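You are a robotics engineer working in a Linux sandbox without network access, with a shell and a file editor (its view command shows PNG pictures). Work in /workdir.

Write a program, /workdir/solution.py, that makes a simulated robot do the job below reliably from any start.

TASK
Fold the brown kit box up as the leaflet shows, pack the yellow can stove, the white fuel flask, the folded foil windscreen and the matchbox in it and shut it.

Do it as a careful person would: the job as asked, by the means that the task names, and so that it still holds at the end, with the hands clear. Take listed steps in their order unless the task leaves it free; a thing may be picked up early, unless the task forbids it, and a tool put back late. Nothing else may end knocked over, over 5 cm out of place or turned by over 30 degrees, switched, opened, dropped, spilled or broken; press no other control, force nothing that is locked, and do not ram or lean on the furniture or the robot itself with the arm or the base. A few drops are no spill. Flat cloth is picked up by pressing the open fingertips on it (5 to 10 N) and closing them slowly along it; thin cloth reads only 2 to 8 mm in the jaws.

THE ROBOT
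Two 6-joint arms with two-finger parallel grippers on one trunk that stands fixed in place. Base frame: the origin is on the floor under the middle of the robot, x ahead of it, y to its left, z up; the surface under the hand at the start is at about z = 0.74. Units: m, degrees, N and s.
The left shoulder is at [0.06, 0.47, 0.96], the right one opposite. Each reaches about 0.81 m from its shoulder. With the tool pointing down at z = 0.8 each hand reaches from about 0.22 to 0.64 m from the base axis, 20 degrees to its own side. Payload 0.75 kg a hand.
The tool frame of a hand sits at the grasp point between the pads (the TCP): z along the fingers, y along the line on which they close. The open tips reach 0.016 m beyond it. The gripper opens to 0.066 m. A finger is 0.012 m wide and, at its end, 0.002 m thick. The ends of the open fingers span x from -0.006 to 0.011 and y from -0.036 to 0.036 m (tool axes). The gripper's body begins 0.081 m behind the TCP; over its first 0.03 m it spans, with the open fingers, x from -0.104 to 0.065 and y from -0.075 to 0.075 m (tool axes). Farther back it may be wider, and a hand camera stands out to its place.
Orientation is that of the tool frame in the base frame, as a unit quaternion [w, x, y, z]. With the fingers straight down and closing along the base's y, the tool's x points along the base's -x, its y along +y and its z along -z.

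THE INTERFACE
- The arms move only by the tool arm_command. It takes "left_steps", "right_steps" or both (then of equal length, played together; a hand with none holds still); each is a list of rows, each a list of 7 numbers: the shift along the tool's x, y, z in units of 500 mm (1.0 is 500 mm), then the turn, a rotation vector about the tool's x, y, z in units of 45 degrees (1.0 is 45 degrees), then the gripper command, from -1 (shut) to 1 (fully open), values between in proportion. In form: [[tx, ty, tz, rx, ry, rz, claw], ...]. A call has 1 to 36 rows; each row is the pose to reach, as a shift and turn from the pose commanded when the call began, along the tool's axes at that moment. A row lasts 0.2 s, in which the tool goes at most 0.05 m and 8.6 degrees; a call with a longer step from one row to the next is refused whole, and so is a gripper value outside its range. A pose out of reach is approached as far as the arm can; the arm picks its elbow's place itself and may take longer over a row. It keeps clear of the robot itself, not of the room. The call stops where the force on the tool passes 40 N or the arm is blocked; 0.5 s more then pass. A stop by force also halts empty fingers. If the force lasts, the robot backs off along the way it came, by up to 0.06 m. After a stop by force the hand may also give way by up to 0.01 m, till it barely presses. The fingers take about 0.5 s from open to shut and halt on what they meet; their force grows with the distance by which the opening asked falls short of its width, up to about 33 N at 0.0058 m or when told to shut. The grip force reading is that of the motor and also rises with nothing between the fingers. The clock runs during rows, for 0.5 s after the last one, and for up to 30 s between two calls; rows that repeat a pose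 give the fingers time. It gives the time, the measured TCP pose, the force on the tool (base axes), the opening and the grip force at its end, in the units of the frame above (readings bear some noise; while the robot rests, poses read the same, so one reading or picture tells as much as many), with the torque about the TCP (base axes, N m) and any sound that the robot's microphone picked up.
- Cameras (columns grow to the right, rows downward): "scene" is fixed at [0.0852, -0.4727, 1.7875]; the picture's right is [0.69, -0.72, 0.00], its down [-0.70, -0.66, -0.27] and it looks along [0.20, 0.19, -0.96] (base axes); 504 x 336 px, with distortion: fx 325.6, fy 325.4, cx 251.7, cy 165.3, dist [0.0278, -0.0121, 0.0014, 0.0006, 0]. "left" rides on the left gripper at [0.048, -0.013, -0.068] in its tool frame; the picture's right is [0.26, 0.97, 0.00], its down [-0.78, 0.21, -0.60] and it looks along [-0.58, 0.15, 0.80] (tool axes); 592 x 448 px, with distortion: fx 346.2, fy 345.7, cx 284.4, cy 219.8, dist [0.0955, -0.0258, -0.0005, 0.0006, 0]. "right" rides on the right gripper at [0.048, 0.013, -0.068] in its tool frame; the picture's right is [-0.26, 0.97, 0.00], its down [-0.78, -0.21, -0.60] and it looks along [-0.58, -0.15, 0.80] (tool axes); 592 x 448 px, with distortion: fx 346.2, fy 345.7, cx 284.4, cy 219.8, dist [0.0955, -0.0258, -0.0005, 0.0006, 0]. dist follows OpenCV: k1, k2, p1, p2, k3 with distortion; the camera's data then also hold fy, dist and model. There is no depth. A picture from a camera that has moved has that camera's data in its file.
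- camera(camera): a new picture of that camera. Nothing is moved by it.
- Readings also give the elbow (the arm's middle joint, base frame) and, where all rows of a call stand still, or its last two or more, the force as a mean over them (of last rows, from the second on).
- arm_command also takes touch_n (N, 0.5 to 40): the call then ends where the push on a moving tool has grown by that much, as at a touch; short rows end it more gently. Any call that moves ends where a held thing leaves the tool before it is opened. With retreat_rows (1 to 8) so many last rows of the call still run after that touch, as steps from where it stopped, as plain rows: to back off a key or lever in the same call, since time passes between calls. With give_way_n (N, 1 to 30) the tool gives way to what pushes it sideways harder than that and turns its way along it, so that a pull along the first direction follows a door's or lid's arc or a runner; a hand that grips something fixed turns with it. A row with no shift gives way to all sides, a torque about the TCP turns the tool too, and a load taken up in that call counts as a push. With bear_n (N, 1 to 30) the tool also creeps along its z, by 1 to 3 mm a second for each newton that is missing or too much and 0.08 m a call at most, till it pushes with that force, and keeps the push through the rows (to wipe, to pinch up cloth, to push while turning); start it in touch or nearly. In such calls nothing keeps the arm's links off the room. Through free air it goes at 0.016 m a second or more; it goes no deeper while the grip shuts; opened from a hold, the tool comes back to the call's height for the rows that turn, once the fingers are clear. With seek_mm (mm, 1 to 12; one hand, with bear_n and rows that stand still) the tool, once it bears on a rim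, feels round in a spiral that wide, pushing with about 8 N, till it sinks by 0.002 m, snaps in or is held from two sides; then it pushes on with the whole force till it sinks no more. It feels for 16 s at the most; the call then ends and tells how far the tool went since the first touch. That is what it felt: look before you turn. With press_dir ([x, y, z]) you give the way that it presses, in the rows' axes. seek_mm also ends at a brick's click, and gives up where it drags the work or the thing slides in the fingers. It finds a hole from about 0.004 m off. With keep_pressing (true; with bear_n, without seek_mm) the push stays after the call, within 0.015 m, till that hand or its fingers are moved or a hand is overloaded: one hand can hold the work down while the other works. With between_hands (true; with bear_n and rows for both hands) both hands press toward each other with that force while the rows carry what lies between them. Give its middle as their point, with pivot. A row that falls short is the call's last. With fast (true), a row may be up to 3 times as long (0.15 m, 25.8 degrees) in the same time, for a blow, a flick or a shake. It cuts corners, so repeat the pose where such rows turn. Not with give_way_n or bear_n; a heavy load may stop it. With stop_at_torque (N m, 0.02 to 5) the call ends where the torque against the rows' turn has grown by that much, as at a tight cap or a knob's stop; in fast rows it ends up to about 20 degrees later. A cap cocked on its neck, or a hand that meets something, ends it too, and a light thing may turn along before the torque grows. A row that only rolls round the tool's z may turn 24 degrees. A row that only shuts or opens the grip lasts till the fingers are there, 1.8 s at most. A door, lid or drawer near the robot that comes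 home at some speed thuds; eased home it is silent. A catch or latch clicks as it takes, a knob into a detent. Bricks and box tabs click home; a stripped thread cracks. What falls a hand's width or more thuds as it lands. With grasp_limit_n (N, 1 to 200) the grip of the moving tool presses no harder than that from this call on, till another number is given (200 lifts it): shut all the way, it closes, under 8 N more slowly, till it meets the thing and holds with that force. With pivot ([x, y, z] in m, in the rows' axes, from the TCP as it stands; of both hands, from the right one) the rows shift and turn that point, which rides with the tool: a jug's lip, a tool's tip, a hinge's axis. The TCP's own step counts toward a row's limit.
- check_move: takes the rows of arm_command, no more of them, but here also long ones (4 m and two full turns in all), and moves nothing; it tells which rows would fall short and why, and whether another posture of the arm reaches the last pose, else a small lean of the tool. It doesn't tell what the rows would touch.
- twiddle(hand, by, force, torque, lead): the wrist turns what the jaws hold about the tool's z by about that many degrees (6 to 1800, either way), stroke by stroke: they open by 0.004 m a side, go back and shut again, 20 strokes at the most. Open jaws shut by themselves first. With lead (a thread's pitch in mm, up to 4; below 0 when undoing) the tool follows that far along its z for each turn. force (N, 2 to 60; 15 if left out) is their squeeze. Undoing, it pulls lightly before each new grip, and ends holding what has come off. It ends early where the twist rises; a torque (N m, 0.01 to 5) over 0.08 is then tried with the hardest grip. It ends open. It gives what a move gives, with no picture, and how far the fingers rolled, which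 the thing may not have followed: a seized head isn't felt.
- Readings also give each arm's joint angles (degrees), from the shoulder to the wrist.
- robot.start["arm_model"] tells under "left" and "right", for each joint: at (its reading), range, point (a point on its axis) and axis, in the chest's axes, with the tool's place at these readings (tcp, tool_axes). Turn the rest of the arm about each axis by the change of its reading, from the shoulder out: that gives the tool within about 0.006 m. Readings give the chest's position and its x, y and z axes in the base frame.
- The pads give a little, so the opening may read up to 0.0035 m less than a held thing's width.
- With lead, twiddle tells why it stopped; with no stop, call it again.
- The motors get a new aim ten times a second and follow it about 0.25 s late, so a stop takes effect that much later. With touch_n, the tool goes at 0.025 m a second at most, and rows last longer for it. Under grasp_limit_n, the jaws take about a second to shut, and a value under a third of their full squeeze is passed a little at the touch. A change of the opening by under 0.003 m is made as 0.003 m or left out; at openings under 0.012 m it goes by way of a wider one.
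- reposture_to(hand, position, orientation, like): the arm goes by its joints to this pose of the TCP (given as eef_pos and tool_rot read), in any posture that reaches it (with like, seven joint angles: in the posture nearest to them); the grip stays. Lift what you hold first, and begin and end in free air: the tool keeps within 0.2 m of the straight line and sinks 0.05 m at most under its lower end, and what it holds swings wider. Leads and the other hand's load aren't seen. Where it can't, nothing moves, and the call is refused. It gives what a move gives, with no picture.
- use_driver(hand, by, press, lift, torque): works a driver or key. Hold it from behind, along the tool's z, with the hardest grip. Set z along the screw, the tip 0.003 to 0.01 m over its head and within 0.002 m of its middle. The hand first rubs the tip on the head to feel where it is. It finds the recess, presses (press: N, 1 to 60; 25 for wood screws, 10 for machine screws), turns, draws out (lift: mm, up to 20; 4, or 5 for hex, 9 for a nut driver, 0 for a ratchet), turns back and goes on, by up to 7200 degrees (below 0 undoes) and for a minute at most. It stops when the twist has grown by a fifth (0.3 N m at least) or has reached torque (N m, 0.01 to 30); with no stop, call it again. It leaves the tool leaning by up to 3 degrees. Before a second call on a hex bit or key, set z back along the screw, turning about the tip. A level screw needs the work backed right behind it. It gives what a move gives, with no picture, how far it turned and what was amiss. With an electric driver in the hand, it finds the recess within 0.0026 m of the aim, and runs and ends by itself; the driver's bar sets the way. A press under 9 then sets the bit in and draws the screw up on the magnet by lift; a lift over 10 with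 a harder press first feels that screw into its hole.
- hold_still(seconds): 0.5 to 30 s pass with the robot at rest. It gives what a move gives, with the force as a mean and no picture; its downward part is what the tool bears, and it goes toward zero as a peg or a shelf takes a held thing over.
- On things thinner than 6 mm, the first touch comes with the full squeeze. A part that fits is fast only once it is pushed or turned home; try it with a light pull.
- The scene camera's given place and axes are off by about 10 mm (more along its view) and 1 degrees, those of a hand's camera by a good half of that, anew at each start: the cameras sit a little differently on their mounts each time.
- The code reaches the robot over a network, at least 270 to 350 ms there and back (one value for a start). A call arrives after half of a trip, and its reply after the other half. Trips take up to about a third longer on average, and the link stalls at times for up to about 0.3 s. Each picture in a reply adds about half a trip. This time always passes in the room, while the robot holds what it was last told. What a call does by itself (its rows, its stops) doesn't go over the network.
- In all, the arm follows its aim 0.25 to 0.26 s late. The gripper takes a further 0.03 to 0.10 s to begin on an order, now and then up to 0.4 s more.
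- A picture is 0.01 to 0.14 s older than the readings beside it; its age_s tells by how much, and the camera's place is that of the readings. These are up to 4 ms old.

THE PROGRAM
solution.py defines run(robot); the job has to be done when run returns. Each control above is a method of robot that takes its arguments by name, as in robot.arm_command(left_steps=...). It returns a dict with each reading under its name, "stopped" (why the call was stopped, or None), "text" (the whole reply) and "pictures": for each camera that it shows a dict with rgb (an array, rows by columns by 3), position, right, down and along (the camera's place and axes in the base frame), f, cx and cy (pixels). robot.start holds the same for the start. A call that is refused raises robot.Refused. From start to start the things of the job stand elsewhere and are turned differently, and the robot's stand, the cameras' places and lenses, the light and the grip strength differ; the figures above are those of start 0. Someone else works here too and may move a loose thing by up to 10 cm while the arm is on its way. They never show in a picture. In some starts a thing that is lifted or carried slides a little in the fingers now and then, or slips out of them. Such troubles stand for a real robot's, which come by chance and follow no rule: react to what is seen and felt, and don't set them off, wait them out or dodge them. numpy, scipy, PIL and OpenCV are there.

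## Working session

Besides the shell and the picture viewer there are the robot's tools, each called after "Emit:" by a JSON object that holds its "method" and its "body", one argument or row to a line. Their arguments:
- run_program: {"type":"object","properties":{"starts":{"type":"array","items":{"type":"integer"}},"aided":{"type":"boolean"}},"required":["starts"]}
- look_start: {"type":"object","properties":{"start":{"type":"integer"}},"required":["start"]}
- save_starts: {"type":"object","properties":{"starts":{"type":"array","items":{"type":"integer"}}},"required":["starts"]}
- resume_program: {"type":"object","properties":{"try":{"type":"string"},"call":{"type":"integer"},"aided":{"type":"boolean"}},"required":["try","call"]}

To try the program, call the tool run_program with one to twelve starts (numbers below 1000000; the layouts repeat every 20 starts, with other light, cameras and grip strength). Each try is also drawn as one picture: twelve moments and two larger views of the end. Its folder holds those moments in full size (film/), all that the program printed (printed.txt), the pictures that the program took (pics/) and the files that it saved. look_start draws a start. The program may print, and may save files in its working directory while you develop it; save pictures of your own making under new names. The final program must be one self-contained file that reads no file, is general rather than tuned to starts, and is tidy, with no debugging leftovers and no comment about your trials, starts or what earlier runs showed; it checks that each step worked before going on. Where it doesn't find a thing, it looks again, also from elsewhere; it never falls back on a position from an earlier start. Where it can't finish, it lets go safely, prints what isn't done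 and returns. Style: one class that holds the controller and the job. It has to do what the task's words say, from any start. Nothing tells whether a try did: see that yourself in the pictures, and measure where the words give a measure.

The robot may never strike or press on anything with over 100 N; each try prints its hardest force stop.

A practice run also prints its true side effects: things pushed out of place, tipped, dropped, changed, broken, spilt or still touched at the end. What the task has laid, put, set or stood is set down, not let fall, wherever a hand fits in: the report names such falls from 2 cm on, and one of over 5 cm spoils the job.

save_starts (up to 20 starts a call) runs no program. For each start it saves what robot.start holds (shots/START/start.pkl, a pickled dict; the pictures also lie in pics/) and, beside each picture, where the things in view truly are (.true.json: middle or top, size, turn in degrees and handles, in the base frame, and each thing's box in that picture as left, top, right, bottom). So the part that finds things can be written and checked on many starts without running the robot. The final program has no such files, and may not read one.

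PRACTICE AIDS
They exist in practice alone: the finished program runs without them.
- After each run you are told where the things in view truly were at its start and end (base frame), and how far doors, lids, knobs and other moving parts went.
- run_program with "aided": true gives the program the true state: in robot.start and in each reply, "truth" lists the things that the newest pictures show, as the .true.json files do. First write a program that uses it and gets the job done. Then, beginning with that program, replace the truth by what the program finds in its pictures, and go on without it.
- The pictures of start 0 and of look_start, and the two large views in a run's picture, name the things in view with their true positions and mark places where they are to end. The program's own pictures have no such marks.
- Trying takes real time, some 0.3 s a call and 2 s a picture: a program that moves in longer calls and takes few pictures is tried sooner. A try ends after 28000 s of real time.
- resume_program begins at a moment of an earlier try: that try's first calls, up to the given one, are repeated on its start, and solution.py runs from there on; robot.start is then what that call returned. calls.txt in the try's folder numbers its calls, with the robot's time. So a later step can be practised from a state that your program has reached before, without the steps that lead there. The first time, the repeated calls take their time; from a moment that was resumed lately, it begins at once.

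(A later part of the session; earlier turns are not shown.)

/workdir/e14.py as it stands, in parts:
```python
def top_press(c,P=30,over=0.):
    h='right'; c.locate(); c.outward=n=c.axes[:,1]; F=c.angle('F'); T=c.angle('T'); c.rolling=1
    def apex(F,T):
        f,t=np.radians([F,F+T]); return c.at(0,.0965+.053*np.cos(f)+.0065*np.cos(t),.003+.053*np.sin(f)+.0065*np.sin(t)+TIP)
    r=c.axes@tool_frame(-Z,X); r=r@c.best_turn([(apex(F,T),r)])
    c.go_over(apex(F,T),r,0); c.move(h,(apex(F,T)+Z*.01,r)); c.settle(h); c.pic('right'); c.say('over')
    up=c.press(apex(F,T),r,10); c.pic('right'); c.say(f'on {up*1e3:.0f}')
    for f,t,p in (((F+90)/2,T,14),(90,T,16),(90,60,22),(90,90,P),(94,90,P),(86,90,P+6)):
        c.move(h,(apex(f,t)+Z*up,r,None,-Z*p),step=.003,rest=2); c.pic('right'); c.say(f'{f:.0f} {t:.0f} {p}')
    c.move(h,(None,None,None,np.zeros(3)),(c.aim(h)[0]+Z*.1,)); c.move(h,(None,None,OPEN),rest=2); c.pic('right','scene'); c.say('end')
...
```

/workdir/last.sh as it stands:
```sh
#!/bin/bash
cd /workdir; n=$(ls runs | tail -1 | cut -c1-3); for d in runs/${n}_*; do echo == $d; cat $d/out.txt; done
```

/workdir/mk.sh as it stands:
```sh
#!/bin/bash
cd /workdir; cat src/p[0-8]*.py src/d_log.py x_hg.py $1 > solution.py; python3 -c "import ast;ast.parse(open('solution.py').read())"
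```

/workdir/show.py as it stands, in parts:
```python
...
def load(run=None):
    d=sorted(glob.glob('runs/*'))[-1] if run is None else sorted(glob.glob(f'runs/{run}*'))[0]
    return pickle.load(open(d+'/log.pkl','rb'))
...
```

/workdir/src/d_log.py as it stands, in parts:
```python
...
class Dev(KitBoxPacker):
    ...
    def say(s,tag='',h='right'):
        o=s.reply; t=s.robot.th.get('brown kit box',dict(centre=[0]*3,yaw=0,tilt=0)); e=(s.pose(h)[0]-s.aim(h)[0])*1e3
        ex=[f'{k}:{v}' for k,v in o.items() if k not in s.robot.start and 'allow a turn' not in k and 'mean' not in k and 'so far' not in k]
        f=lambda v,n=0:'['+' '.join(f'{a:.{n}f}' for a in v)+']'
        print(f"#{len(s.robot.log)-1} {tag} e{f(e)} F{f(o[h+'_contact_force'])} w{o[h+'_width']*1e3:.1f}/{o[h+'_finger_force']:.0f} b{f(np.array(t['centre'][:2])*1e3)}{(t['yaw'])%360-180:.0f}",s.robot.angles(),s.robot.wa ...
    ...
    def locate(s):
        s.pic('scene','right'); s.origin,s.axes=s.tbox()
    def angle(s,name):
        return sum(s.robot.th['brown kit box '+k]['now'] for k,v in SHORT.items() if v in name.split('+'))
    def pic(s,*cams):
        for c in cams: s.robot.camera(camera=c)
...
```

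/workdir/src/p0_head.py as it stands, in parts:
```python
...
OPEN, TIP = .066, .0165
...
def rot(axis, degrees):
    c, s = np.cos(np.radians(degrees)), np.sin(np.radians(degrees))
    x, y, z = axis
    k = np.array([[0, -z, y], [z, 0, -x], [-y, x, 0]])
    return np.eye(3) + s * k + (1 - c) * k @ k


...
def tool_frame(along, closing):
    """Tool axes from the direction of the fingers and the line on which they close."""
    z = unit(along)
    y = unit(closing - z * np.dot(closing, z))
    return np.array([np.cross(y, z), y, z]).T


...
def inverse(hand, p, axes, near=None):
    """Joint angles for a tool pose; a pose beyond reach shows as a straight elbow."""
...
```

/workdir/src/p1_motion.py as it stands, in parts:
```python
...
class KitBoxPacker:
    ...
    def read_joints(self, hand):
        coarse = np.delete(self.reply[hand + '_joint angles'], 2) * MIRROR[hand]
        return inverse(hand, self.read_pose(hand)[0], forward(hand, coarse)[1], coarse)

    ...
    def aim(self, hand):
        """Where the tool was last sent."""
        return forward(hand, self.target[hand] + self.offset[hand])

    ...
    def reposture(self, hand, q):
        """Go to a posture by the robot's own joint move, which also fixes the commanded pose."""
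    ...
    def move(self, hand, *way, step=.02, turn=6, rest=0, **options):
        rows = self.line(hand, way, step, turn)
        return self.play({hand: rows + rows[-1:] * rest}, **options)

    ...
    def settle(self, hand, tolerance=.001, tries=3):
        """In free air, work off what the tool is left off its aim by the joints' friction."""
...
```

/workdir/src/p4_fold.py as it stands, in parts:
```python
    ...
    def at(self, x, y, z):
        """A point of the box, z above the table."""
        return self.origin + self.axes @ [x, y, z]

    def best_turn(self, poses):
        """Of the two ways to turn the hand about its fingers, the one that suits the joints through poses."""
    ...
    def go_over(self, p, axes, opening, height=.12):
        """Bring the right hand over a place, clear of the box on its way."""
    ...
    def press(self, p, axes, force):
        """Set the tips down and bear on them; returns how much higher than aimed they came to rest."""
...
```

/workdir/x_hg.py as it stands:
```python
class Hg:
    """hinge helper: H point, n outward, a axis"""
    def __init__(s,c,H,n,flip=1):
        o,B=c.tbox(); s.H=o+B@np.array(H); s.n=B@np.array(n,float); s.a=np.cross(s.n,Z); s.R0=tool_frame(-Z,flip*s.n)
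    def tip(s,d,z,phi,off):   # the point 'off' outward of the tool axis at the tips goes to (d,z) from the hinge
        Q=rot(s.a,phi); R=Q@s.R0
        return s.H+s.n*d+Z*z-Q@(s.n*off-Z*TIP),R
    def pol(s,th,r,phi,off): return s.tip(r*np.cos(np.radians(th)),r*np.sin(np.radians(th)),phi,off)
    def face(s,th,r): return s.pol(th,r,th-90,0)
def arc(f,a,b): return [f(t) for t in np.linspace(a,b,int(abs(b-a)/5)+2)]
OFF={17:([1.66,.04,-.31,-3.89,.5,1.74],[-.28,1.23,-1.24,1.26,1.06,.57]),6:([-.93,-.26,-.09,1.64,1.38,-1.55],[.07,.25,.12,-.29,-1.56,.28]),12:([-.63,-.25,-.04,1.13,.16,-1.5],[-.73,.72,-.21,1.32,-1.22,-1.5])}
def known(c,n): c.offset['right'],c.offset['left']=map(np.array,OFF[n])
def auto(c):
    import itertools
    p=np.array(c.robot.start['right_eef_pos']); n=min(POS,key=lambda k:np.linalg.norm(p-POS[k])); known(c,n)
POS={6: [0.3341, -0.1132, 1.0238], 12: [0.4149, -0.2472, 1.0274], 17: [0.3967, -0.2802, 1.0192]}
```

```bash
cd /workdir && ./last.sh; cat runs/064_*/out.txt; cat show.py; python3 - <<'E'
import pickle,glob
L=pickle.load(open(glob.glob('runs/065_*')[0]+'/log.pkl','rb'))
for t in L[-1]['truth']:
    if t['name'].startswith('brown'): print(t)
E
```

```text
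== runs/065_start17
#9 over e[1 1 -0] F[1 -2 -6] w0.0/24 b[434 -384]-1 F=75 T=32 I=88 SR=89 SL=89 eLB=81  E0,-24 A1,-11 t0 
#15 on 1 e[-1 1 -0] F[3 1 10] w0.0/24 b[434 -384]-1 F=73  E1,-14 A1,-2 t0 
#17 82 32 14 e[-1 6 -1] F[5 4 7] w0.0/24 b[434 -384]-1 F=76 I=87  E1,-16 A1,-3 t0 
#19 90 32 16 e[-1 -0 -1] F[6 2 10] w0.0/24 b[434 -384]-1 F=89 T=41  E-1,-31 A1,-1 t0 
#21 90 60 22 e[0 -2 -1] F[3 2 19] w0.0/24 b[434 -384]-1 F=90 T=59 I=94  E-2,-45 A0,-1 t-0 
#23 90 90 30 e[0 -2 -0] F[-3 0 32] w0.0/24 b[434 -384]-1 T=75  E-0,-49 A0,-0 t-0 
#25 94 90 30 e[0 2 0] F[5 4 29] w0.0/24 b[434 -384]-1   E-0,-49 A0,-0 t-0 
#27 86 90 36 e[-0 -5 -1] F[-8 -6 34] w0.0/24 b[434 -384]-1 F=89 T=78 I=91  E0,-49 A0,-0 t-1 
#31 end e[2 1 2] F[0 -0 -4] w65.5/0 b[435 -383]-1 F=84 T=43 I=89 eRF=90  E1,-129 A1,-99 t0 
#1 start e[0 0 0] F[-4 -1 6] w8.3/23 b[434 -391]-1 F=91 T=57 I=122 SR=90 SL=90 eLB=81  E-4,-15 A-3,35 t1 
#3 tilted e[0 1 -0] F[6 3 -2] w9.7/18 b[435 -390]-1 T=59 I=120  E-7,-14 A0,35 t9 
#5 P12 e[-0 1 -1] F[3 3 6] w9.7/19 b[434 -391]-1   E-8,-13 A-0,36 t9 
#7 P20 e[-1 1 -1] F[7 6 13] w9.7/19 b[434 -391]-1   E-7,-13 A0,36 t9 
#9 P28 e[-1 0 -1] F[1 5 20] w9.7/19 b[434 -391]-1   E-7,-13 A0,36 t8 
#11 P36 e[-1 -0 -1] F[6 6 25] w9.4/19 b[434 -391]-1   E-6,-13 A1,36 t8 
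#13 sq e[-1 0 -1] F[8 6 28] w9.2/33 b[434 -391]-1   E-6,-13 A1,36 t8 
#17 end e[1 -0 -3] F[0 0 -6] w40.3/0 b[434 -384]-1 F=75 T=32 I=88  E-37,-70 A12,-64 t9 
import sys,glob
from dev import *
def load(run=None):
    d=sorted(glob.glob('runs/*'))[-1] if run is None else sorted(glob.glob(f'runs/{run}*'))[0]
    return pickle.load(open(d+'/log.pkl','rb'))
if __name__=='__main__':
    a=sys.argv[1:]; L=load(None if a[0]=='-' else a[0]); sc=float(a[1]); n=int(a[2]); sel=[int(i) for i in a[3:]]
    ims=[]
    for o in L[1:]:
        for c,p in (o.get('pictures') or {}).items():
            if sel and o['n'] not in sel: continue
            im=(p['rgb'][::-1,::-1] if c!='scene' else cv2.resize(p['rgb'],(592,395))).copy(); cv2.putText(im,f"{o['n']}{c[0]}",(5,30),0,1,(0,255,0),2); ims.append(im)
    save(grid(ims,n),scale=sc)
{'name': 'brown kit box', 'centre': [0.435, -0.383, 0.742], 'size': [0.193, 0.193, 0.003], 'yaw': 179.0, 'tilt': 0, 'foot_top_z': [0.74, 0.743]}
{'name': 'brown kit box wall top', 'centre': [0.437, -0.283, 0.797], 'moves': 'turns', 'axis': [1.0, -0.02, 0.0], 'pivot': [0.437, -0.281, 0.794], 'now': 43.3, 'shut_open': [90.0, 0.0]}
{'name': 'brown kit box inner wall', 'centre': [0.437, -0.306, 0.784], 'handles': [[0.436, -0.321, 0.774]], 'moves': 'turns', 'axis': [1.0, -0.02, 0.0], 'pivot': [0.437, -0.285, 0.8], 'now': 88.7, 'shut_open': [90.0, 0.0]}
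{'name': 'brown kit box front wall', 'centre': [0.437, -0.284, 0.768], 'moves': 'turns', 'axis': [1.0, -0.02, 0.0], 'pivot': [0.437, -0.286, 0.741], 'now': 84.0, 'shut_open': [90.0, 0.0]}
{'name': 'brown kit box right front ear', 'centre': [0.369, -0.288, 0.769], 'handles': [[0.392, -0.288, 0.765]], 'moves': 'turns', 'axis': [0.02, 0.0, -1.0], 'pivot': [0.34, -0.288, 0.769], 'now': 89.5, 'shut_open': [90.0, 0.0]}
{'name': 'brown kit box left side', 'centre': [0.532, -0.385, 0.768], 'moves': 'turns', 'axis': [-0.02, -1.0, 0.0], 'pivot': [0.531, -0.385, 0.742], 'now': 88.3, 'shut_open': [90.0, 0.0]}
{'name': 'brown kit box right side', 'centre': [0.338, -0.381, 0.768], 'moves': 'turns', 'axis': [0.02, 1.0, 0.0], 'pivot': [0.338, -0.381, 0.742], 'now': 88.8, 'shut_open': [90.0, 0.0]}
{'name': 'brown kit box left back ear', 'centre': [0.501, -0.482, 0.769], 'handles': [[0.479, -0.485, 0.759]], 'moves': 'turns', 'axis': [-0.03, 0.0, -1.0], 'pivot': [0.53, -0.478, 0.769], 'now': 80.8, 'shut_open': [90.0, 0.0]}
{'name': 'brown kit box back wall', 'centre': [0.432, -0.506, 0.741], 'moves': 'turns', 'axis': [-1.0, 0.02, 0.0], 'pivot': [0.433, -0.48, 0.742], 'now': -0.0, 'shut_open': [90.0, 0.0]}
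{'name': 'brown kit box lid', 'centre': [0.43, -0.624, 0.741], 'moves': 'turns', 'axis': [-1.0, 0.02, 0.0], 'pivot': [0.432, -0.533, 0.741], 'now': 0.0, 'shut_open': [90.0, 0.0]}
```

```bash
cd /workdir && cat > e15.py <<'E'
def top_press(c,P=30,over=0.):
    h='right'; c.locate(); c.outward=n=c.axes[:,1]; F=c.angle('F'); T=c.angle('T'); c.rolling=1
    def apex(F,T):
        f,t=np.radians([F,F+T]); return c.at(0,.0965+.053*np.cos(f)+.0065*np.cos(t),.003+.053*np.sin(f)+.0065*np.sin(t)+TIP)
    r=c.axes@tool_frame(-Z,X); r=r@c.best_turn([(apex(F,T),r)])
    c.go_over(apex(F,T),r,0); c.move(h,(apex(F,T)+Z*.01,r)); c.settle(h); c.pic('right'); c.say('over')
    up=c.press(apex(F,T),r,10); c.pic('right'); c.say(f'on {up*1e3:.0f}')
    for f,t,p in ((90,60,22),(90,90,P),(90,90,P),(90,90,P+3),(90,90,P+6)):
        c.move(h,(apex(f,t)+Z*up,r,None,-Z*p),step=.003,rest=2); c.pic('right'); c.robot.shown={}; c.say(f'{f:.0f} {t:.0f} {p}')
        if t==90: c.reply=c.robot.hold_still(seconds=8); c.pic('right'); c.say('held')
    c.move(h,(None,None,None,np.zeros(3)),(c.aim(h)[0]+Z*.1,)); c.move(h,(None,None,OPEN),rest=2); c.pic('right','scene'); c.say('end')
def job(c):
    known(c,17); h='right'; c.tips=lambda t:None; c.reposture(h,c.read_joints(h))
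    top_press(c)
E
./mk.sh e15.py
```

```text
(no output)
```

Emit:
{"method": "resume_program", "body": {
  "try": "065_start17",
  "call": 696,
  "aided": true
}}

```text
start 17: the program ran to its end; ended at 1387 s after 35 calls; force stops 0; side effects: none; picture: runs/066_start17/film.png
truly, at the start (base frame, m): brown kit box middle [0.409, -0.329, 0.741], turned -179.0 degrees; yellow can stove middle [0.402, -0.044, 0.772], turned 110.0 degrees; brown kit box inside top [0.409, -0.331, 0.743], turned -179.0 degrees; white fuel flask middle [0.473, 0.025, 0.761], turned 110.0 degrees; folded foil windscreen middle [0.553, 0.054, 0.758], turned 110.0 degrees; matchbox middle [0.373, 0.036, 0.757], turned -160.0 degrees; brown kit box front wall middle [0.407, -0.206, 0.741], turned to -0.0 degrees (shut 90.0, open 0.0); brown kit box wall top middle [0.406, -0.176, 0.741], turned to -0.0 degrees (shut 90.0, open 0.0); brown kit box right side middle [0.286, -0.331, 0.741], turned to 0.0 degrees (shut 90.0, open 0.0); brown kit box inner wall middle [0.405, -0.146, 0.741], turned to -0.0 degrees (shut 90.0, open 0.0); brown kit box right front ear middle [0.284, -0.209, 0.741], turned to -0.0 degrees (shut 90.0, open 0.0); brown kit box left side middle [0.532, -0.326, 0.741], turned to 0.0 degrees (shut 90.0, open 0.0); brown kit box left front ear middle [0.53, -0.204, 0.741], turned to -0.0 degrees (shut 90.0, open 0.0); brown kit box back wall middle [0.412, -0.452, 0.741], turned to -0.0 degrees (shut 90.0, open 0.0); brown kit box right back ear middle [0.289, -0.454, 0.741], turned to 0.0 degrees (shut 90.0, open 0.0); brown kit box left back ear middle [0.535, -0.449, 0.741], turned to 0.0 degrees (shut 90.0, open 0.0)
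truly, at the end (base frame, m): brown kit box middle [0.435, -0.384, 0.742], turned 179.0 degrees; yellow can stove middle [0.402, -0.044, 0.772], turned 110.0 degrees; white fuel flask middle [0.473, 0.025, 0.761], turned 110.0 degrees; folded foil windscreen middle [0.553, 0.054, 0.758], turned 110.0 degrees; matchbox middle [0.373, 0.036, 0.757], turned -160.0 degrees; brown kit box wall top middle [0.437, -0.283, 0.797], turned to 49.3 degrees (shut 90.0, open 0.0); brown kit box inner wall middle [0.436, -0.307, 0.785], turned to 80.8 degrees (shut 90.0, open 0.0); brown kit box front wall middle [0.437, -0.284, 0.768], turned to 83.2 degrees (shut 90.0, open 0.0); brown kit box right front ear middle [0.369, -0.289, 0.769], turned to 89.5 degrees (shut 90.0, open 0.0); brown kit box left side middle [0.532, -0.385, 0.768], turned to 88.6 degrees (shut 90.0, open 0.0); brown kit box right side middle [0.338, -0.382, 0.768], turned to 88.9 degrees (shut 90.0, open 0.0); brown kit box left back ear middle [0.501, -0.483, 0.769], turned to 80.8 degrees (shut 90.0, open 0.0); brown kit box back wall middle [0.432, -0.507, 0.741], turned to -0.0 degrees (shut 90.0, open 0.0); box leaflet middle [0.719, -0.344, 0.873], turned -87.0 degrees; kit goods board middle [0.468, 0.023, 0.75], turned 110.0 degrees; brown kit box lid middle [0.43, -0.625, 0.741], turned to -0.0 degrees (shut 90.0, open 0.0)
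truly, parts that move: brown kit box front wall turns from 90 (shut) to 0 (open) degrees: -0 at the start, -0 to 90.5 on the way, 83.2 at the end; brown kit box wall top turns from 90 (shut) to 0 (open) degrees: -0 at the start, -0 to 86.6 on the way, 49.3 at the end; brown kit box right side turns from 90 (shut) to 0 (open) degrees: 0 at the start, 0 to 89 on the way, 88.9 at the end; brown kit box inner wall turns from 90 (shut) to 0 (open) degrees: -0 at the start, -0 to 94.2 on the way, 80.8 at the end; brown kit box right front ear turns from 90 (shut) to 0 (open) degrees: -0 at the start, -0 to 89.5 on the way, 89.5 at the end; brown kit box left side turns from 90 (shut) to 0 (open) degrees: 0 at the start, 0 to 89.4 on the way, 88.6 at the end; brown kit box left front ear turns from 90 (shut) to 0 (open) degrees: -0 at the start, -0 to -0 on the way, -0 at the end; brown kit box back wall turns from 90 (shut) to 0 (open) degrees: -0 at the start, -0 to -0 on the way, -0 at the end
```

```bash
cd /workdir && ./last.sh
```

```text
== runs/066_start17
#9 over e[2 0 0] F[1 0 -6] w0.0/24 b[435 -383]-1 F=84 T=43 I=89 SR=89 SL=88 eLB=81  E1,-41 A1,-11 t0 
#13 on 1 e[-1 -0 0] F[2 1 9] w0.0/24 b[435 -383]-1 T=45 I=86  E1,-30 A1,-2 t-0 
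#15 90 60 22 e[-1 -3 -2] F[3 2 12] w0.0/24 b[435 -383]-1 F=90 T=70 I=88 SR=89 SL=89 eLB=81  E2,-47 A2,-1 t-0 
#17 90 90 30 e[-1 -3 -0] F[-2 1 29] w0.0/24 b[435 -383]-1 F=90 T=78 I=88 SR=89 SL=89 eLB=81  E2,-49 A2,-0 t-1 
#19 held e[-1 -3 -0] F[-1 0 30] w0.0/24 b[435 -383]-1   E2,-49 A2,-0 t-1 
#21 90 90 30 e[-1 -3 -0] F[-1 1 30] w0.0/24 b[435 -383]-1 F=90 T=79 I=86 SR=89 SL=89 eLB=81  E2,-49 A2,-0 t-1 
#23 held e[-1 -3 -0] F[-1 1 30] w0.0/24 b[435 -383]-1   E2,-49 A2,-0 t-1 
#25 90 90 33 e[-1 -2 -1] F[-4 1 33] w0.0/24 b[435 -383]-1 F=90 T=81 I=84 SR=89 SL=89 eLB=81  E2,-48 A2,0 t-1 
#27 held e[-1 -2 -1] F[-2 2 33] w0.0/24 b[435 -383]-1 I=83  E2,-49 A2,-1 t-1 
#29 90 90 36 e[-1 -1 -1] F[-0 2 34] w0.0/24 b[435 -383]-1 F=89 T=86 I=79 SR=89 SL=89 eLB=81  E1,-48 A1,-1 t-0 
#31 held e[-1 -2 -1] F[0 1 35] w0.0/23 b[435 -383]-1 I=78  E2,-48 A2,-0 t-1 
#35 end e[3 0 4] F[7 4 -2] w66.0/0 b[435 -384]-1 F=83 T=49 I=81 eRF=90  E-5,-128 A-4,-101 t0 
```

```bash
cd /workdir
cat > e16.py <<'E'
def scissor(c,P=30,s=-1,lam=17,w=.062):
    h='right'; c.locate(); c.outward=n=c.axes[:,1]; F=c.angle('F'); T=c.angle('T'); c.rolling=0
    def pose(F,T,tau,up=0):
        f,t=np.radians([F,F+T]); A=c.at(-s*.028,.0975+.053*np.cos(f)+.0065*np.cos(t),.003+.053*np.sin(f)+.0065*np.sin(t)+up)
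        r=c.axes@rot(Z,-s*tau)@rot(Y,s*lam); u=r@X*s
        return A+u*w/2+r@Z*TIP, r@tool_frame(-Z,-X)
    print('camera side',pose(F,T,0)[1][:,0],file=c.robot.out)
    c.go_over(*pose(F,T,35,.03),w,height=.14); c.move(h,pose(F,T,35,.025)); c.settle(h); c.pic('right'); c.say('over')
    up=c.press(*pose(F,T,35),10); c.pic('right'); c.say(f'on {up*1e3:.0f}')
    for f,t,tau,p in (((F+90)/2,T,35,14),(92,T,35,16),(90,50,22,16),(90,58,12,16),(90,60,7,18),(90,75,7,24),(90,90,7,P),(90,90,4,P),(90,90,4,P+5)):
        c.move(h,(*pose(f,t,tau,up),None,-Z*p),step=.003,turn=3,rest=2); c.pic('right'); c.say(f'{f:.0f} {t:.0f} {tau} {p}')
    c.move(h,(None,None,None,np.zeros(3)),(*pose(90,90,14,.003),),(*pose(90,90,14,.1),)); c.pic('right','scene'); c.say('end')
def job(c):
    known(c,17); h='right'; c.tips=lambda t:None; c.reposture(h,c.read_joints(h))
    scissor(c)
E
./mk.sh e16.py; python3 - <<'E'
exec(open('/workdir/src/p0_head.py').read())
for s in(-1,1):
    r=rot(Z,-s*35)@rot(Y,s*17); print(s,r@X*s,(r@tool_frame(-Z,-X))[:,0])
E
```

```text
-1 [-0.783359   -0.54851387 -0.2923717 ] [ 0.57357644 -0.81915204  0.        ]
1 [ 0.783359   -0.54851387 -0.2923717 ] [-0.57357644 -0.81915204  0.        ]
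```

Emit:
{"method": "resume_program", "body": {
  "try": "064_start17",
  "call": 665,
  "aided": true
}}

```text
start 17: the program ran to its end; ended at 1328 s after 38 calls; force stops 0; side effects: none; picture: runs/067_start17/film.png
truly, at the start (base frame, m): brown kit box middle [0.409, -0.329, 0.741], turned -179.0 degrees; yellow can stove middle [0.402, -0.044, 0.772], turned 110.0 degrees; brown kit box inside top [0.409, -0.331, 0.743], turned -179.0 degrees; white fuel flask middle [0.473, 0.025, 0.761], turned 110.0 degrees; folded foil windscreen middle [0.553, 0.054, 0.758], turned 110.0 degrees; matchbox middle [0.373, 0.036, 0.757], turned -160.0 degrees; brown kit box front wall middle [0.407, -0.206, 0.741], turned to -0.0 degrees (shut 90.0, open 0.0); brown kit box wall top middle [0.406, -0.176, 0.741], turned to -0.0 degrees (shut 90.0, open 0.0); brown kit box right side middle [0.286, -0.331, 0.741], turned to 0.0 degrees (shut 90.0, open 0.0); brown kit box inner wall middle [0.405, -0.146, 0.741], turned to -0.0 degrees (shut 90.0, open 0.0); brown kit box right front ear middle [0.284, -0.209, 0.741], turned to -0.0 degrees (shut 90.0, open 0.0); brown kit box left side middle [0.532, -0.326, 0.741], turned to 0.0 degrees (shut 90.0, open 0.0); brown kit box left front ear middle [0.53, -0.204, 0.741], turned to -0.0 degrees (shut 90.0, open 0.0); brown kit box back wall middle [0.412, -0.452, 0.741], turned to -0.0 degrees (shut 90.0, open 0.0); brown kit box right back ear middle [0.289, -0.454, 0.741], turned to 0.0 degrees (shut 90.0, open 0.0); brown kit box left back ear middle [0.535, -0.449, 0.741], turned to 0.0 degrees (shut 90.0, open 0.0)
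truly, at the end (base frame, m): brown kit box middle [0.428, -0.357, 0.742], turned 176.0 degrees; yellow can stove middle [0.402, -0.044, 0.772], turned 110.0 degrees; white fuel flask middle [0.473, 0.025, 0.761], turned 110.0 degrees; folded foil windscreen middle [0.553, 0.054, 0.758], turned 110.0 degrees; matchbox middle [0.373, 0.036, 0.757], turned -160.0 degrees; brown kit box inner wall middle [0.434, -0.262, 0.795], turned to 90.9 degrees (shut 90.0, open 0.0); brown kit box wall top middle [0.436, -0.236, 0.792], turned to 27.4 degrees (shut 90.0, open 0.0); brown kit box front wall middle [0.435, -0.248, 0.765], turned to 62.8 degrees (shut 90.0, open 0.0); brown kit box left side middle [0.524, -0.363, 0.768], turned to 88.6 degrees (shut 90.0, open 0.0); brown kit box right side middle [0.331, -0.35, 0.768], turned to 88.9 degrees (shut 90.0, open 0.0); brown kit box left back ear middle [0.489, -0.459, 0.769], turned to 80.8 degrees (shut 90.0, open 0.0); brown kit box back wall middle [0.419, -0.479, 0.741], turned to -0.0 degrees (shut 90.0, open 0.0); box leaflet middle [0.719, -0.344, 0.873], turned -87.0 degrees; brown kit box lid middle [0.41, -0.597, 0.741], turned to 0.0 degrees (shut 90.0, open 0.0); brown kit box left lid wing middle [0.523, -0.609, 0.742], turned to 0.7 degrees (shut 90.0, open 0.0); brown kit box right lid wing middle [0.298, -0.593, 0.742], turned to 0.7 degrees (shut 90.0, open 0.0)
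truly, parts that move: brown kit box front wall turns from 90 (shut) to 0 (open) degrees: -0 at the start, -0 to 78.9 on the way, 62.8 at the end; brown kit box wall top turns from 90 (shut) to 0 (open) degrees: -0 at the start, -0 to 32.5 on the way, 27.4 at the end; brown kit box right side turns from 90 (shut) to 0 (open) degrees: 0 at the start, 0 to 90.5 on the way, 88.9 at the end; brown kit box inner wall turns from 90 (shut) to 0 (open) degrees: -0 at the start, -0 to 101 on the way, 90.9 at the end; brown kit box right front ear turns from 90 (shut) to 0 (open) degrees: -0 at the start, -0 to 89 on the way, 88.8 at the end; brown kit box left side turns from 90 (shut) to 0 (open) degrees: 0 at the start, 0 to 90.4 on the way, 88.6 at the end; brown kit box left front ear turns from 90 (shut) to 0 (open) degrees: -0 at the start, -0 to 90 on the way, 87.3 at the end; brown kit box back wall turns from 90 (shut) to 0 (open) degrees: -0 at the start, -0 to -0 on the way, -0 at the end
```

```bash
cd /workdir && ./last.sh
```

```text
== runs/067_start17
camera side [-0.01745241 -0.9998477   0.        ]
#10 over e[0 -0 0] F[6 4 -4] w62.1/0 b[434 -384]-1 F=75 T=32 I=88 SR=89 SL=89 eLB=81   
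#17 on 6 e[-3 -4 -2] F[2 1 7] w61.6/0 b[433 -383]-1 F=77 T=28 I=96   
#19 82 32 35 14 e[-8 -3 -5] F[3 2 3] w61.9/0 b[433 -383]-1 F=79   
#21 92 32 35 16 e[-12 -4 -10] F[2 3 -1] w62.1/0 b[433 -383]-1 F=73 T=31 I=90   
#23 90 50 22 16 e[-11 -8 -10] F[4 -1 2] w61.9/0 b[431 -379]-2    
#25 90 58 12 16 e[-8 -10 -10] F[-3 -5 8] w62.1/0 b[431 -370]-3 T=29 I=92   
#27 90 60 7 18 e[-8 -10 -11] F[-4 -5 7] w61.6/0 b[429 -364]-3    
#29 90 75 7 24 e[-9 -10 -11] F[4 0 14] w61.4/0 b[429 -364]-3 F=76 T=22 I=101   
#31 90 90 7 30 e[-20 -16 -25] F[0 -0 4] w62.1/1 b[426 -363]-3 T=27 I=97 SR=90 SL=90   
#33 90 90 4 30 e[-23 -13 -25] F[-5 -4 4] w62.1/0 b[425 -359]-3 I=96 eLF=90   
#35 90 90 4 35 e[-25 -14 -29] F[-3 -1 3] w62.1/0 b[425 -359]-3 F=69 I=92 SR=89 SL=89 eRF=89 eLF=88   
#38 end e[1 0 1] F[0 0 -6] w62.1/0 b[428 -357]-4 F=63   
```

```bash
cd /workdir && python3 show.py - 0.7 3 10 17 19 21 25 29
```

```text
(no output)
```

View /workdir/v/a.png

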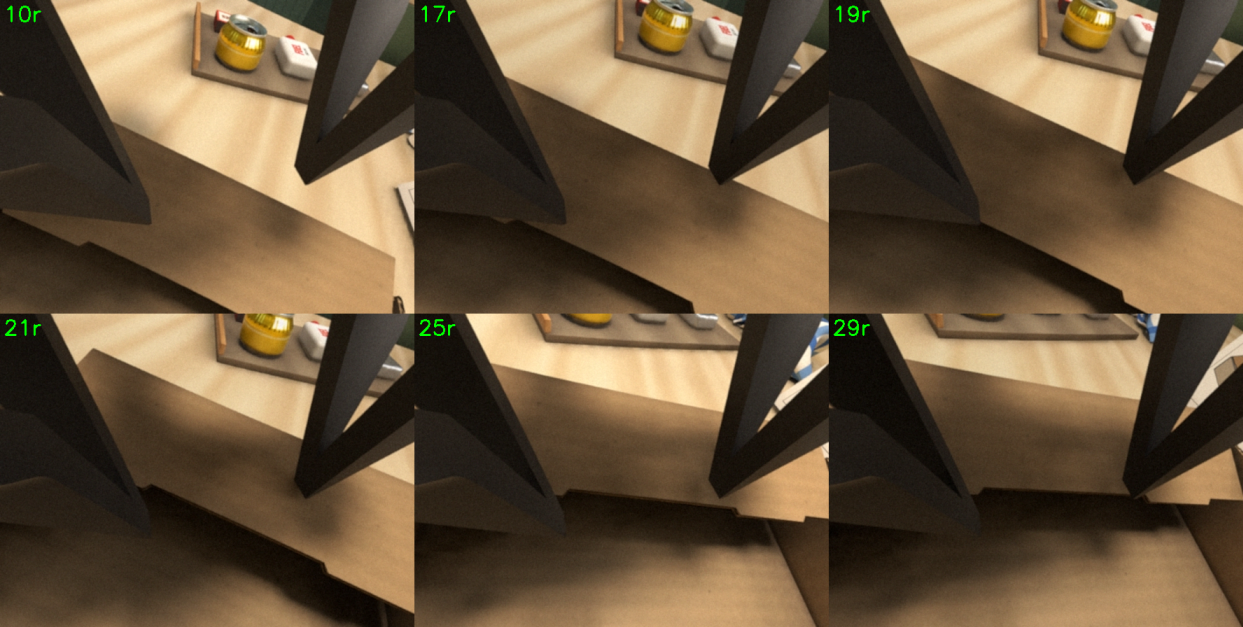

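```bash
cd /workdir && cat > e16.py <<'E'
def scissor(c,P=30,s=-1,w=.062):
    h='right'; c.locate(); c.outward=n=c.axes[:,1]; F=c.angle('F'); T=c.angle('T'); c.rolling=0
    def pose(F,T,tau,lam,up=0):
        f,t=np.radians([F,F+T]); A=c.at(-s*.028,.0975+.053*np.cos(f)+.0065*np.cos(t),.003+.053*np.sin(f)+.0065*np.sin(t)+up)
        r=c.axes@rot(Z,-s*tau)@rot(Y,s*lam); u=r@X*s
        return A+u*w/2+r@Z*TIP, r@tool_frame(-Z,-X)
    c.go_over(*pose(F,T,22,-2,.03),w,height=.14); c.move(h,pose(F,T,22,-2,.012)); c.settle(h); c.pic('right'); c.say('over')
    up=c.press(*pose(F,T,22,-2),10); c.pic('right'); c.say(f'on {up*1e3:.0f}')
    for f,t,tau,lam,p in (((F+90)/2,T,22,-2,14),(91,T,22,0,16),(90,55,22,10,20),(90,60,18,17,20),(90,62,12,17,20),(90,62,7,17,20),(90,75,7,17,26),(90,90,7,17,P),(90,90,4,17,P),(90,90,4,17,P+5)):
        c.move(h,(*pose(f,t,tau,lam,up),None,-Z*p),step=.003,turn=3,rest=2); c.pic('right'); c.say(f'{f:.0f} {t:.0f} {tau} {lam} {p}')
    c.move(h,(None,None,None,np.zeros(3)),(*pose(90,90,14,17,.003),),(*pose(90,90,14,17,.1),)); c.pic('right','scene'); c.say('end')
def job(c):
    known(c,17); h='right'; c.tips=lambda t:None; c.reposture(h,c.read_joints(h))
    scissor(c)
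E
./mk.sh e16.py
```

```text
(no output)
```

Emit:
{"method": "resume_program", "body": {
  "try": "064_start17",
  "call": 665,
  "aided": true
}}

```text
start 17: the program ran to its end; ended at 1326 s after 38 calls; force stops 0; side effects: none; picture: runs/068_start17/film.png
truly, at the start (base frame, m): brown kit box middle [0.409, -0.329, 0.741], turned -179.0 degrees; yellow can stove middle [0.402, -0.044, 0.772], turned 110.0 degrees; brown kit box inside top [0.409, -0.331, 0.743], turned -179.0 degrees; white fuel flask middle [0.473, 0.025, 0.761], turned 110.0 degrees; folded foil windscreen middle [0.553, 0.054, 0.758], turned 110.0 degrees; matchbox middle [0.373, 0.036, 0.757], turned -160.0 degrees; brown kit box front wall middle [0.407, -0.206, 0.741], turned to -0.0 degrees (shut 90.0, open 0.0); brown kit box wall top middle [0.406, -0.176, 0.741], turned to -0.0 degrees (shut 90.0, open 0.0); brown kit box right side middle [0.286, -0.331, 0.741], turned to 0.0 degrees (shut 90.0, open 0.0); brown kit box inner wall middle [0.405, -0.146, 0.741], turned to -0.0 degrees (shut 90.0, open 0.0); brown kit box right front ear middle [0.284, -0.209, 0.741], turned to -0.0 degrees (shut 90.0, open 0.0); brown kit box left side middle [0.532, -0.326, 0.741], turned to 0.0 degrees (shut 90.0, open 0.0); brown kit box left front ear middle [0.53, -0.204, 0.741], turned to -0.0 degrees (shut 90.0, open 0.0); brown kit box back wall middle [0.412, -0.452, 0.741], turned to -0.0 degrees (shut 90.0, open 0.0); brown kit box right back ear middle [0.289, -0.454, 0.741], turned to 0.0 degrees (shut 90.0, open 0.0); brown kit box left back ear middle [0.535, -0.449, 0.741], turned to 0.0 degrees (shut 90.0, open 0.0)
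truly, at the end (base frame, m): brown kit box middle [0.434, -0.369, 0.742], turned 176.0 degrees; yellow can stove middle [0.402, -0.044, 0.772], turned 110.0 degrees; white fuel flask middle [0.473, 0.025, 0.761], turned 110.0 degrees; folded foil windscreen middle [0.553, 0.054, 0.758], turned 110.0 degrees; matchbox middle [0.373, 0.036, 0.757], turned -160.0 degrees; brown kit box wall top middle [0.442, -0.27, 0.797], turned to 43.5 degrees (shut 90.0, open 0.0); brown kit box inner wall middle [0.44, -0.293, 0.784], turned to 88.6 degrees (shut 90.0, open 0.0); brown kit box front wall middle [0.442, -0.27, 0.768], turned to 83.9 degrees (shut 90.0, open 0.0); brown kit box right side middle [0.337, -0.362, 0.768], turned to 88.8 degrees (shut 90.0, open 0.0); brown kit box left side middle [0.531, -0.377, 0.768], turned to 88.4 degrees (shut 90.0, open 0.0); brown kit box left back ear middle [0.495, -0.472, 0.769], turned to 80.8 degrees (shut 90.0, open 0.0); brown kit box back wall middle [0.425, -0.492, 0.742], turned to -0.1 degrees (shut 90.0, open 0.0); box leaflet middle [0.719, -0.344, 0.873], turned -87.0 degrees; brown kit box lid middle [0.416, -0.61, 0.741], turned to 0.1 degrees (shut 90.0, open 0.0); kit goods board middle [0.468, 0.023, 0.75], turned 110.0 degrees; brown kit box right lid wing middle [0.304, -0.605, 0.742], turned to 0.7 degrees (shut 90.0, open 0.0)
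truly, parts that move: brown kit box front wall turns from 90 (shut) to 0 (open) degrees: -0 at the start, -0 to 90.5 on the way, 83.9 at the end; brown kit box wall top turns from 90 (shut) to 0 (open) degrees: -0 at the start, -0 to 78.5 on the way, 43.5 at the end; brown kit box right side turns from 90 (shut) to 0 (open) degrees: 0 at the start, 0 to 89 on the way, 88.8 at the end; brown kit box inner wall turns from 90 (shut) to 0 (open) degrees: -0 at the start, -0 to 104.8 on the way, 88.6 at the end; brown kit box right front ear turns from 90 (shut) to 0 (open) degrees: -0 at the start, -0 to -0 on the way, -0 at the end; brown kit box left side turns from 90 (shut) to 0 (open) degrees: 0 at the start, 0 to 89.2 on the way, 88.4 at the end; brown kit box left front ear turns from 90 (shut) to 0 (open) degrees: -0 at the start, -0 to -0 on the way, -0 at the end; brown kit box back wall turns from 90 (shut) to 0 (open) degrees: -0 at the start, -0.1 to -0 on the way, -0.1 at the end
```

```bash
cd /workdir && ./last.sh
```

```text
== runs/068_start17
#10 over e[-2 -0 -0] F[9 4 -3] w62.1/0 b[434 -384]-1 F=75 T=32 I=88 SR=89 SL=89 eLB=81   
#15 on 0 e[-3 1 0] F[0 1 8] w62.1/1 b[434 -384]-1 F=73   
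#17 82 32 22 -2 14 e[-2 6 -1] F[5 5 7] w62.1/0 b[434 -384]-1 F=76   
#19 91 32 22 0 16 e[-2 0 -0] F[6 4 8] w62.1/1 b[434 -384]-1 F=89 T=40 I=87   
#21 90 55 22 10 20 e[-3 -1 1] F[8 3 13] w62.8/2 b[434 -384]-1 F=90   
#23 90 60 18 17 20 e[-3 -1 1] F[10 2 10] w63.3/4 b[434 -384]-1 T=46 I=92   
#25 90 62 12 17 20 e[-3 -2 0] F[-5 -4 20] w62.6/2 b[434 -384]-1 T=54 I=96   
#27 90 62 7 17 20 e[-3 -2 -0] F[-6 -5 21] w62.6/1 b[434 -384]-1 T=59 I=105   
#29 90 75 7 17 26 e[-3 -1 1] F[-1 0 26] w62.6/2 b[434 -384]-1 F=89 T=61   
#31 90 90 7 17 30 e[-3 -2 1] F[1 1 29] w63.0/4 b[434 -384]-1 F=90 T=76 I=92   
#33 90 90 4 17 30 e[-4 -2 -0] F[-3 -4 29] w62.8/2 b[432 -383]-2 F=89 T=78 I=90   
#35 90 90 4 17 35 e[-4 -2 -1] F[-5 -5 31] w62.8/3 b[432 -383]-2    
#38 end e[-1 -0 0] F[0 1 -5] w62.1/0 b[434 -369]-4 T=44 I=89 F~87 z1  
```

```bash
cd /workdir && sed -i 's/(90,55,22,10,20),(90,60,18,17,20),(90,62,12,17,20),(90,62,7,17,20),(90,75,7,17,26),(90,90,7,17,P),(90,90,4,17,P),(90,90,4,17,P+5))/(90,50,18,20,16),(90,58,8,20,16),(90,60,4,20,16),(90,60,1,20,16),(90,62,-2,20,18),(90,75,-2,20,24),(90,90,-2,20,P),(90,90,-2,20,P+5))/; s/c.say(f.{f:.0f} {t:.0f} {tau} {lam} {p}.)/c.say(f"{f:.0f} {t:.0f} {tau} {lam} {p} q{c.reply[h+chr(95)+chr(119)+chr(114)+chr(105)+chr(115)+chr(116)+chr(95)+chr(116)+chr(111)+chr(114)+chr(113)+chr(117)+chr(101)][2]:.2f}")/; s/(\*pose(90,90,14,17,.003),),(\*pose(90,90,14,17,.1),)/(*pose(90,90,40,20,.003),),(*pose(90,90,60,20,.012),),(*pose(90,90,60,20,.1),)/' e16.py && ./mk.sh e16.py
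```

```text
(no output)
```

Emit:
{"method": "resume_program", "body": {
  "try": "064_start17",
  "call": 665,
  "aided": true
}}

```text
start 17: the program ran to its end; ended at 1327 s after 37 calls; force stops 0; side effects: none; picture: runs/069_start17/film.png
truly, at the start (base frame, m): brown kit box middle [0.409, -0.329, 0.741], turned -179.0 degrees; yellow can stove middle [0.402, -0.044, 0.772], turned 110.0 degrees; brown kit box inside top [0.409, -0.331, 0.743], turned -179.0 degrees; white fuel flask middle [0.473, 0.025, 0.761], turned 110.0 degrees; folded foil windscreen middle [0.553, 0.054, 0.758], turned 110.0 degrees; matchbox middle [0.373, 0.036, 0.757], turned -160.0 degrees; brown kit box front wall middle [0.407, -0.206, 0.741], turned to -0.0 degrees (shut 90.0, open 0.0); brown kit box wall top middle [0.406, -0.176, 0.741], turned to -0.0 degrees (shut 90.0, open 0.0); brown kit box right side middle [0.286, -0.331, 0.741], turned to 0.0 degrees (shut 90.0, open 0.0); brown kit box inner wall middle [0.405, -0.146, 0.741], turned to -0.0 degrees (shut 90.0, open 0.0); brown kit box right front ear middle [0.284, -0.209, 0.741], turned to -0.0 degrees (shut 90.0, open 0.0); brown kit box left side middle [0.532, -0.326, 0.741], turned to 0.0 degrees (shut 90.0, open 0.0); brown kit box left front ear middle [0.53, -0.204, 0.741], turned to -0.0 degrees (shut 90.0, open 0.0); brown kit box back wall middle [0.412, -0.452, 0.741], turned to -0.0 degrees (shut 90.0, open 0.0); brown kit box right back ear middle [0.289, -0.454, 0.741], turned to 0.0 degrees (shut 90.0, open 0.0); brown kit box left back ear middle [0.535, -0.449, 0.741], turned to 0.0 degrees (shut 90.0, open 0.0)
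truly, at the end (base frame, m): brown kit box middle [0.421, -0.373, 0.742], turned 168.0 degrees; yellow can stove middle [0.402, -0.044, 0.772], turned 110.0 degrees; brown kit box inside top [0.421, -0.374, 0.743], turned 168.0 degrees; white fuel flask middle [0.473, 0.025, 0.761], turned 110.0 degrees; folded foil windscreen middle [0.553, 0.054, 0.758], turned 110.0 degrees; matchbox middle [0.373, 0.036, 0.757], turned -160.0 degrees; brown kit box wall top middle [0.442, -0.274, 0.797], turned to 39.8 degrees (shut 90.0, open 0.0); brown kit box inner wall middle [0.437, -0.297, 0.786], turned to 88.3 degrees (shut 90.0, open 0.0); brown kit box left side middle [0.517, -0.393, 0.768], turned to 88.0 degrees (shut 90.0, open 0.0); brown kit box right side middle [0.326, -0.353, 0.768], turned to 88.8 degrees (shut 90.0, open 0.0); brown kit box left back ear middle [0.468, -0.483, 0.769], turned to 80.8 degrees (shut 90.0, open 0.0); brown kit box back wall middle [0.396, -0.494, 0.742], turned to -0.1 degrees (shut 90.0, open 0.0); box leaflet middle [0.719, -0.344, 0.873], turned -87.0 degrees; brown kit box lid middle [0.372, -0.609, 0.741], turned to 0.0 degrees (shut 90.0, open 0.0); brown kit box left lid wing middle [0.482, -0.636, 0.742], turned to 0.7 degrees (shut 90.0, open 0.0); kit goods board middle [0.468, 0.023, 0.75], turned 110.0 degrees
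truly, parts that move: brown kit box front wall turns from 90 (shut) to 0 (open) degrees: -0 at the start, -0 to 90.5 on the way, 82.8 at the end; brown kit box wall top turns from 90 (shut) to 0 (open) degrees: -0 at the start, -0 to 72.6 on the way, 39.8 at the end; brown kit box right side turns from 90 (shut) to 0 (open) degrees: 0 at the start, 0 to 89 on the way, 88.8 at the end; brown kit box inner wall turns from 90 (shut) to 0 (open) degrees: -0 at the start, -0 to 108.4 on the way, 88.3 at the end; brown kit box right front ear turns from 90 (shut) to 0 (open) degrees: -0 at the start, -0 to -0 on the way, -0 at the end; brown kit box left side turns from 90 (shut) to 0 (open) degrees: 0 at the start, 0 to 89.5 on the way, 88 at the end; brown kit box left front ear turns from 90 (shut) to 0 (open) degrees: -0 at the start, -0 to -0 on the way, -0 at the end; brown kit box back wall turns from 90 (shut) to 0 (open) degrees: -0 at the start, -0.1 to -0 on the way, -0.1 at the end
```

```bash
cd /workdir && ./last.sh
```

```text
== runs/069_start17
#9 over e[1 0 -0] F[0 -0 -5] w62.1/0 b[434 -384]-1 F=75 T=32 I=88 SR=89 SL=89 eLB=81   
#14 on 1 e[-2 2 -0] F[-3 -1 8] w62.1/1 b[434 -384]-1 F=73   
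#16 82 32 22 -2 14 q-0.05 e[-1 5 -1] F[6 5 9] w62.3/1 b[434 -384]-1 F=77 I=87   
#18 91 32 22 0 16 q-0.04 e[-1 3 -1] F[4 4 11] w62.1/0 b[434 -384]-1 F=87 T=40   
#20 90 50 18 20 16 q0.05 e[-2 -1 -0] F[9 3 9] w63.0/4 b[434 -384]-1 F=90 T=47 I=98   
#22 90 58 8 20 16 q0.37 e[-1 -1 -0] F[-4 -2 19] w62.6/2 b[434 -383]-1 T=58 I=108   
#24 90 60 4 20 16 q0.55 e[-1 -0 -0] F[-4 -3 18] w62.3/2 b[429 -381]-5 T=59   
#26 90 60 1 20 16 q0.42 e[-0 1 -0] F[0 -2 19] w62.6/2 b[425 -377]-8 I=107   
#28 90 62 -2 20 18 q0.61 e[-1 1 -0] F[-2 -2 17] w62.8/2 b[421 -375]-11    
#30 90 75 -2 20 24 q0.48 e[-1 1 1] F[0 0 23] w62.8/3 b[421 -375]-11 T=62 I=104   
#32 90 90 -2 20 30 q0.50 e[-1 1 1] F[3 1 32] w63.0/3 b[421 -375]-11 T=72 I=98   
#34 90 90 -2 20 35 q0.53 e[-1 0 1] F[-1 1 33] w63.5/5 b[421 -375]-11    
#37 end e[1 1 -2] F[1 0 -6] w62.1/0 b[421 -373]-12 T=40 I=88 F~85 z1  
```

```bash
cd /workdir
cat > e16.py <<'E'
def scissor(c,P=30,s=-1,w=.044):
    h='right'; c.locate(); c.outward=n=c.axes[:,1]; F=c.angle('F'); T=c.angle('T'); c.rolling=0
    def pose(F,T,tau,lam,rho,up=0):
        f,t=np.radians([F,F+T]); A=c.at(-s*.02,.0965+.053*np.cos(f)+.0065*np.cos(t),.003+.053*np.sin(f)+.0065*np.sin(t)+up)
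        r=c.axes@rot(Z,-s*tau)@rot(Y,s*lam)@rot(X,rho); u=r@X*s
        return A+u*w/2+r@Z*TIP, r@tool_frame(-Z,-X)
    c.go_over(*pose(F,T,30,-2,0,.03),w,height=.14); c.move(h,pose(F,T,30,-2,0,.012)); c.settle(h); c.pic('right'); c.say('over')
    up=c.press(*pose(F,T,30,-2,0),10); c.pic('right'); c.say(f'on {up*1e3:.0f}')
    for f,t,tau,lam,rho,p in (((F+90)/2,T,30,-2,0,14),(91,T,30,0,0,16),(90,50,30,30,12,16),(90,58,18,30,12,18),(90,60,14,30,12,18),(90,60,10,30,12,18),(90,62,6,30,12,18),(90,75,6,30,12,24),(90,90,6,30,12,P),(90,90,6,30,12,P+5)):
        c.move(h,(*pose(f,t,tau,lam,rho,up),None,-Z*p),step=.003,turn=3,rest=2); c.pic('right'); c.say(f"{f:.0f} {t:.0f} {tau} {lam} {p} q{c.reply['right_wrist_torque'][2]:.2f}")
    c.move(h,(None,None,None,np.zeros(3)),(*pose(90,90,50,10,0,.006),),(*pose(90,90,50,0,0,.012),),(*pose(90,90,50,0,0,.1),)); c.pic('right','scene'); c.say('end')
def job(c):
    known(c,17); h='right'; c.tips=lambda t:None; c.reposture(h,c.read_joints(h))
    scissor(c)
E
./mk.sh e16.py; python3 - <<'E'
exec(open('/workdir/src/p0_head.py').read())
s=-1;r=rot(Z,-s*14)@rot(Y,s*30)@rot(X,12); R=r@tool_frame(-Z,-X); print(R[:,2],inverse('right',np.array([.42,-.3,.81]),R))
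E
```

```text
[ 0.42424783  0.32005349 -0.84710067] [  21.07260896   15.15357556  132.92544487   84.44172895    8.44162459
 -168.19342309]
```

```bash
cd /workdir && python3 - <<'E'
exec(open('/workdir/src/p0_head.py').read())
for s in (1,):
  for tau,lam,rho in ((30,-2,0),(30,30,12),(6,30,12),(50,10,0)):
    r=rot(Z,-s*tau)@rot(Y,s*lam)@rot(X,rho); R=r@tool_frame(-Z,-X); print(R[:,2].round(2),inverse('right',np.array([.44,-.3,.81]),R).round(0))
E
sed -i 's/s=-1,w=.044/s=1,w=.044/' e16.py; ./mk.sh e16.py
```

```text
[ 0.03 -0.02 -1.  ] [ 25.  26. 105.  -2.  48. -34.]
[-0.32  0.42 -0.85] [ 11.  35.  95.  31.  69. -62.]
[-0.46  0.26 -0.85] [ 14.  40.  84.  22.  81. -75.]
[-0.11  0.13 -0.98] [ 20.  28. 101.  11.  55. -27.]
```

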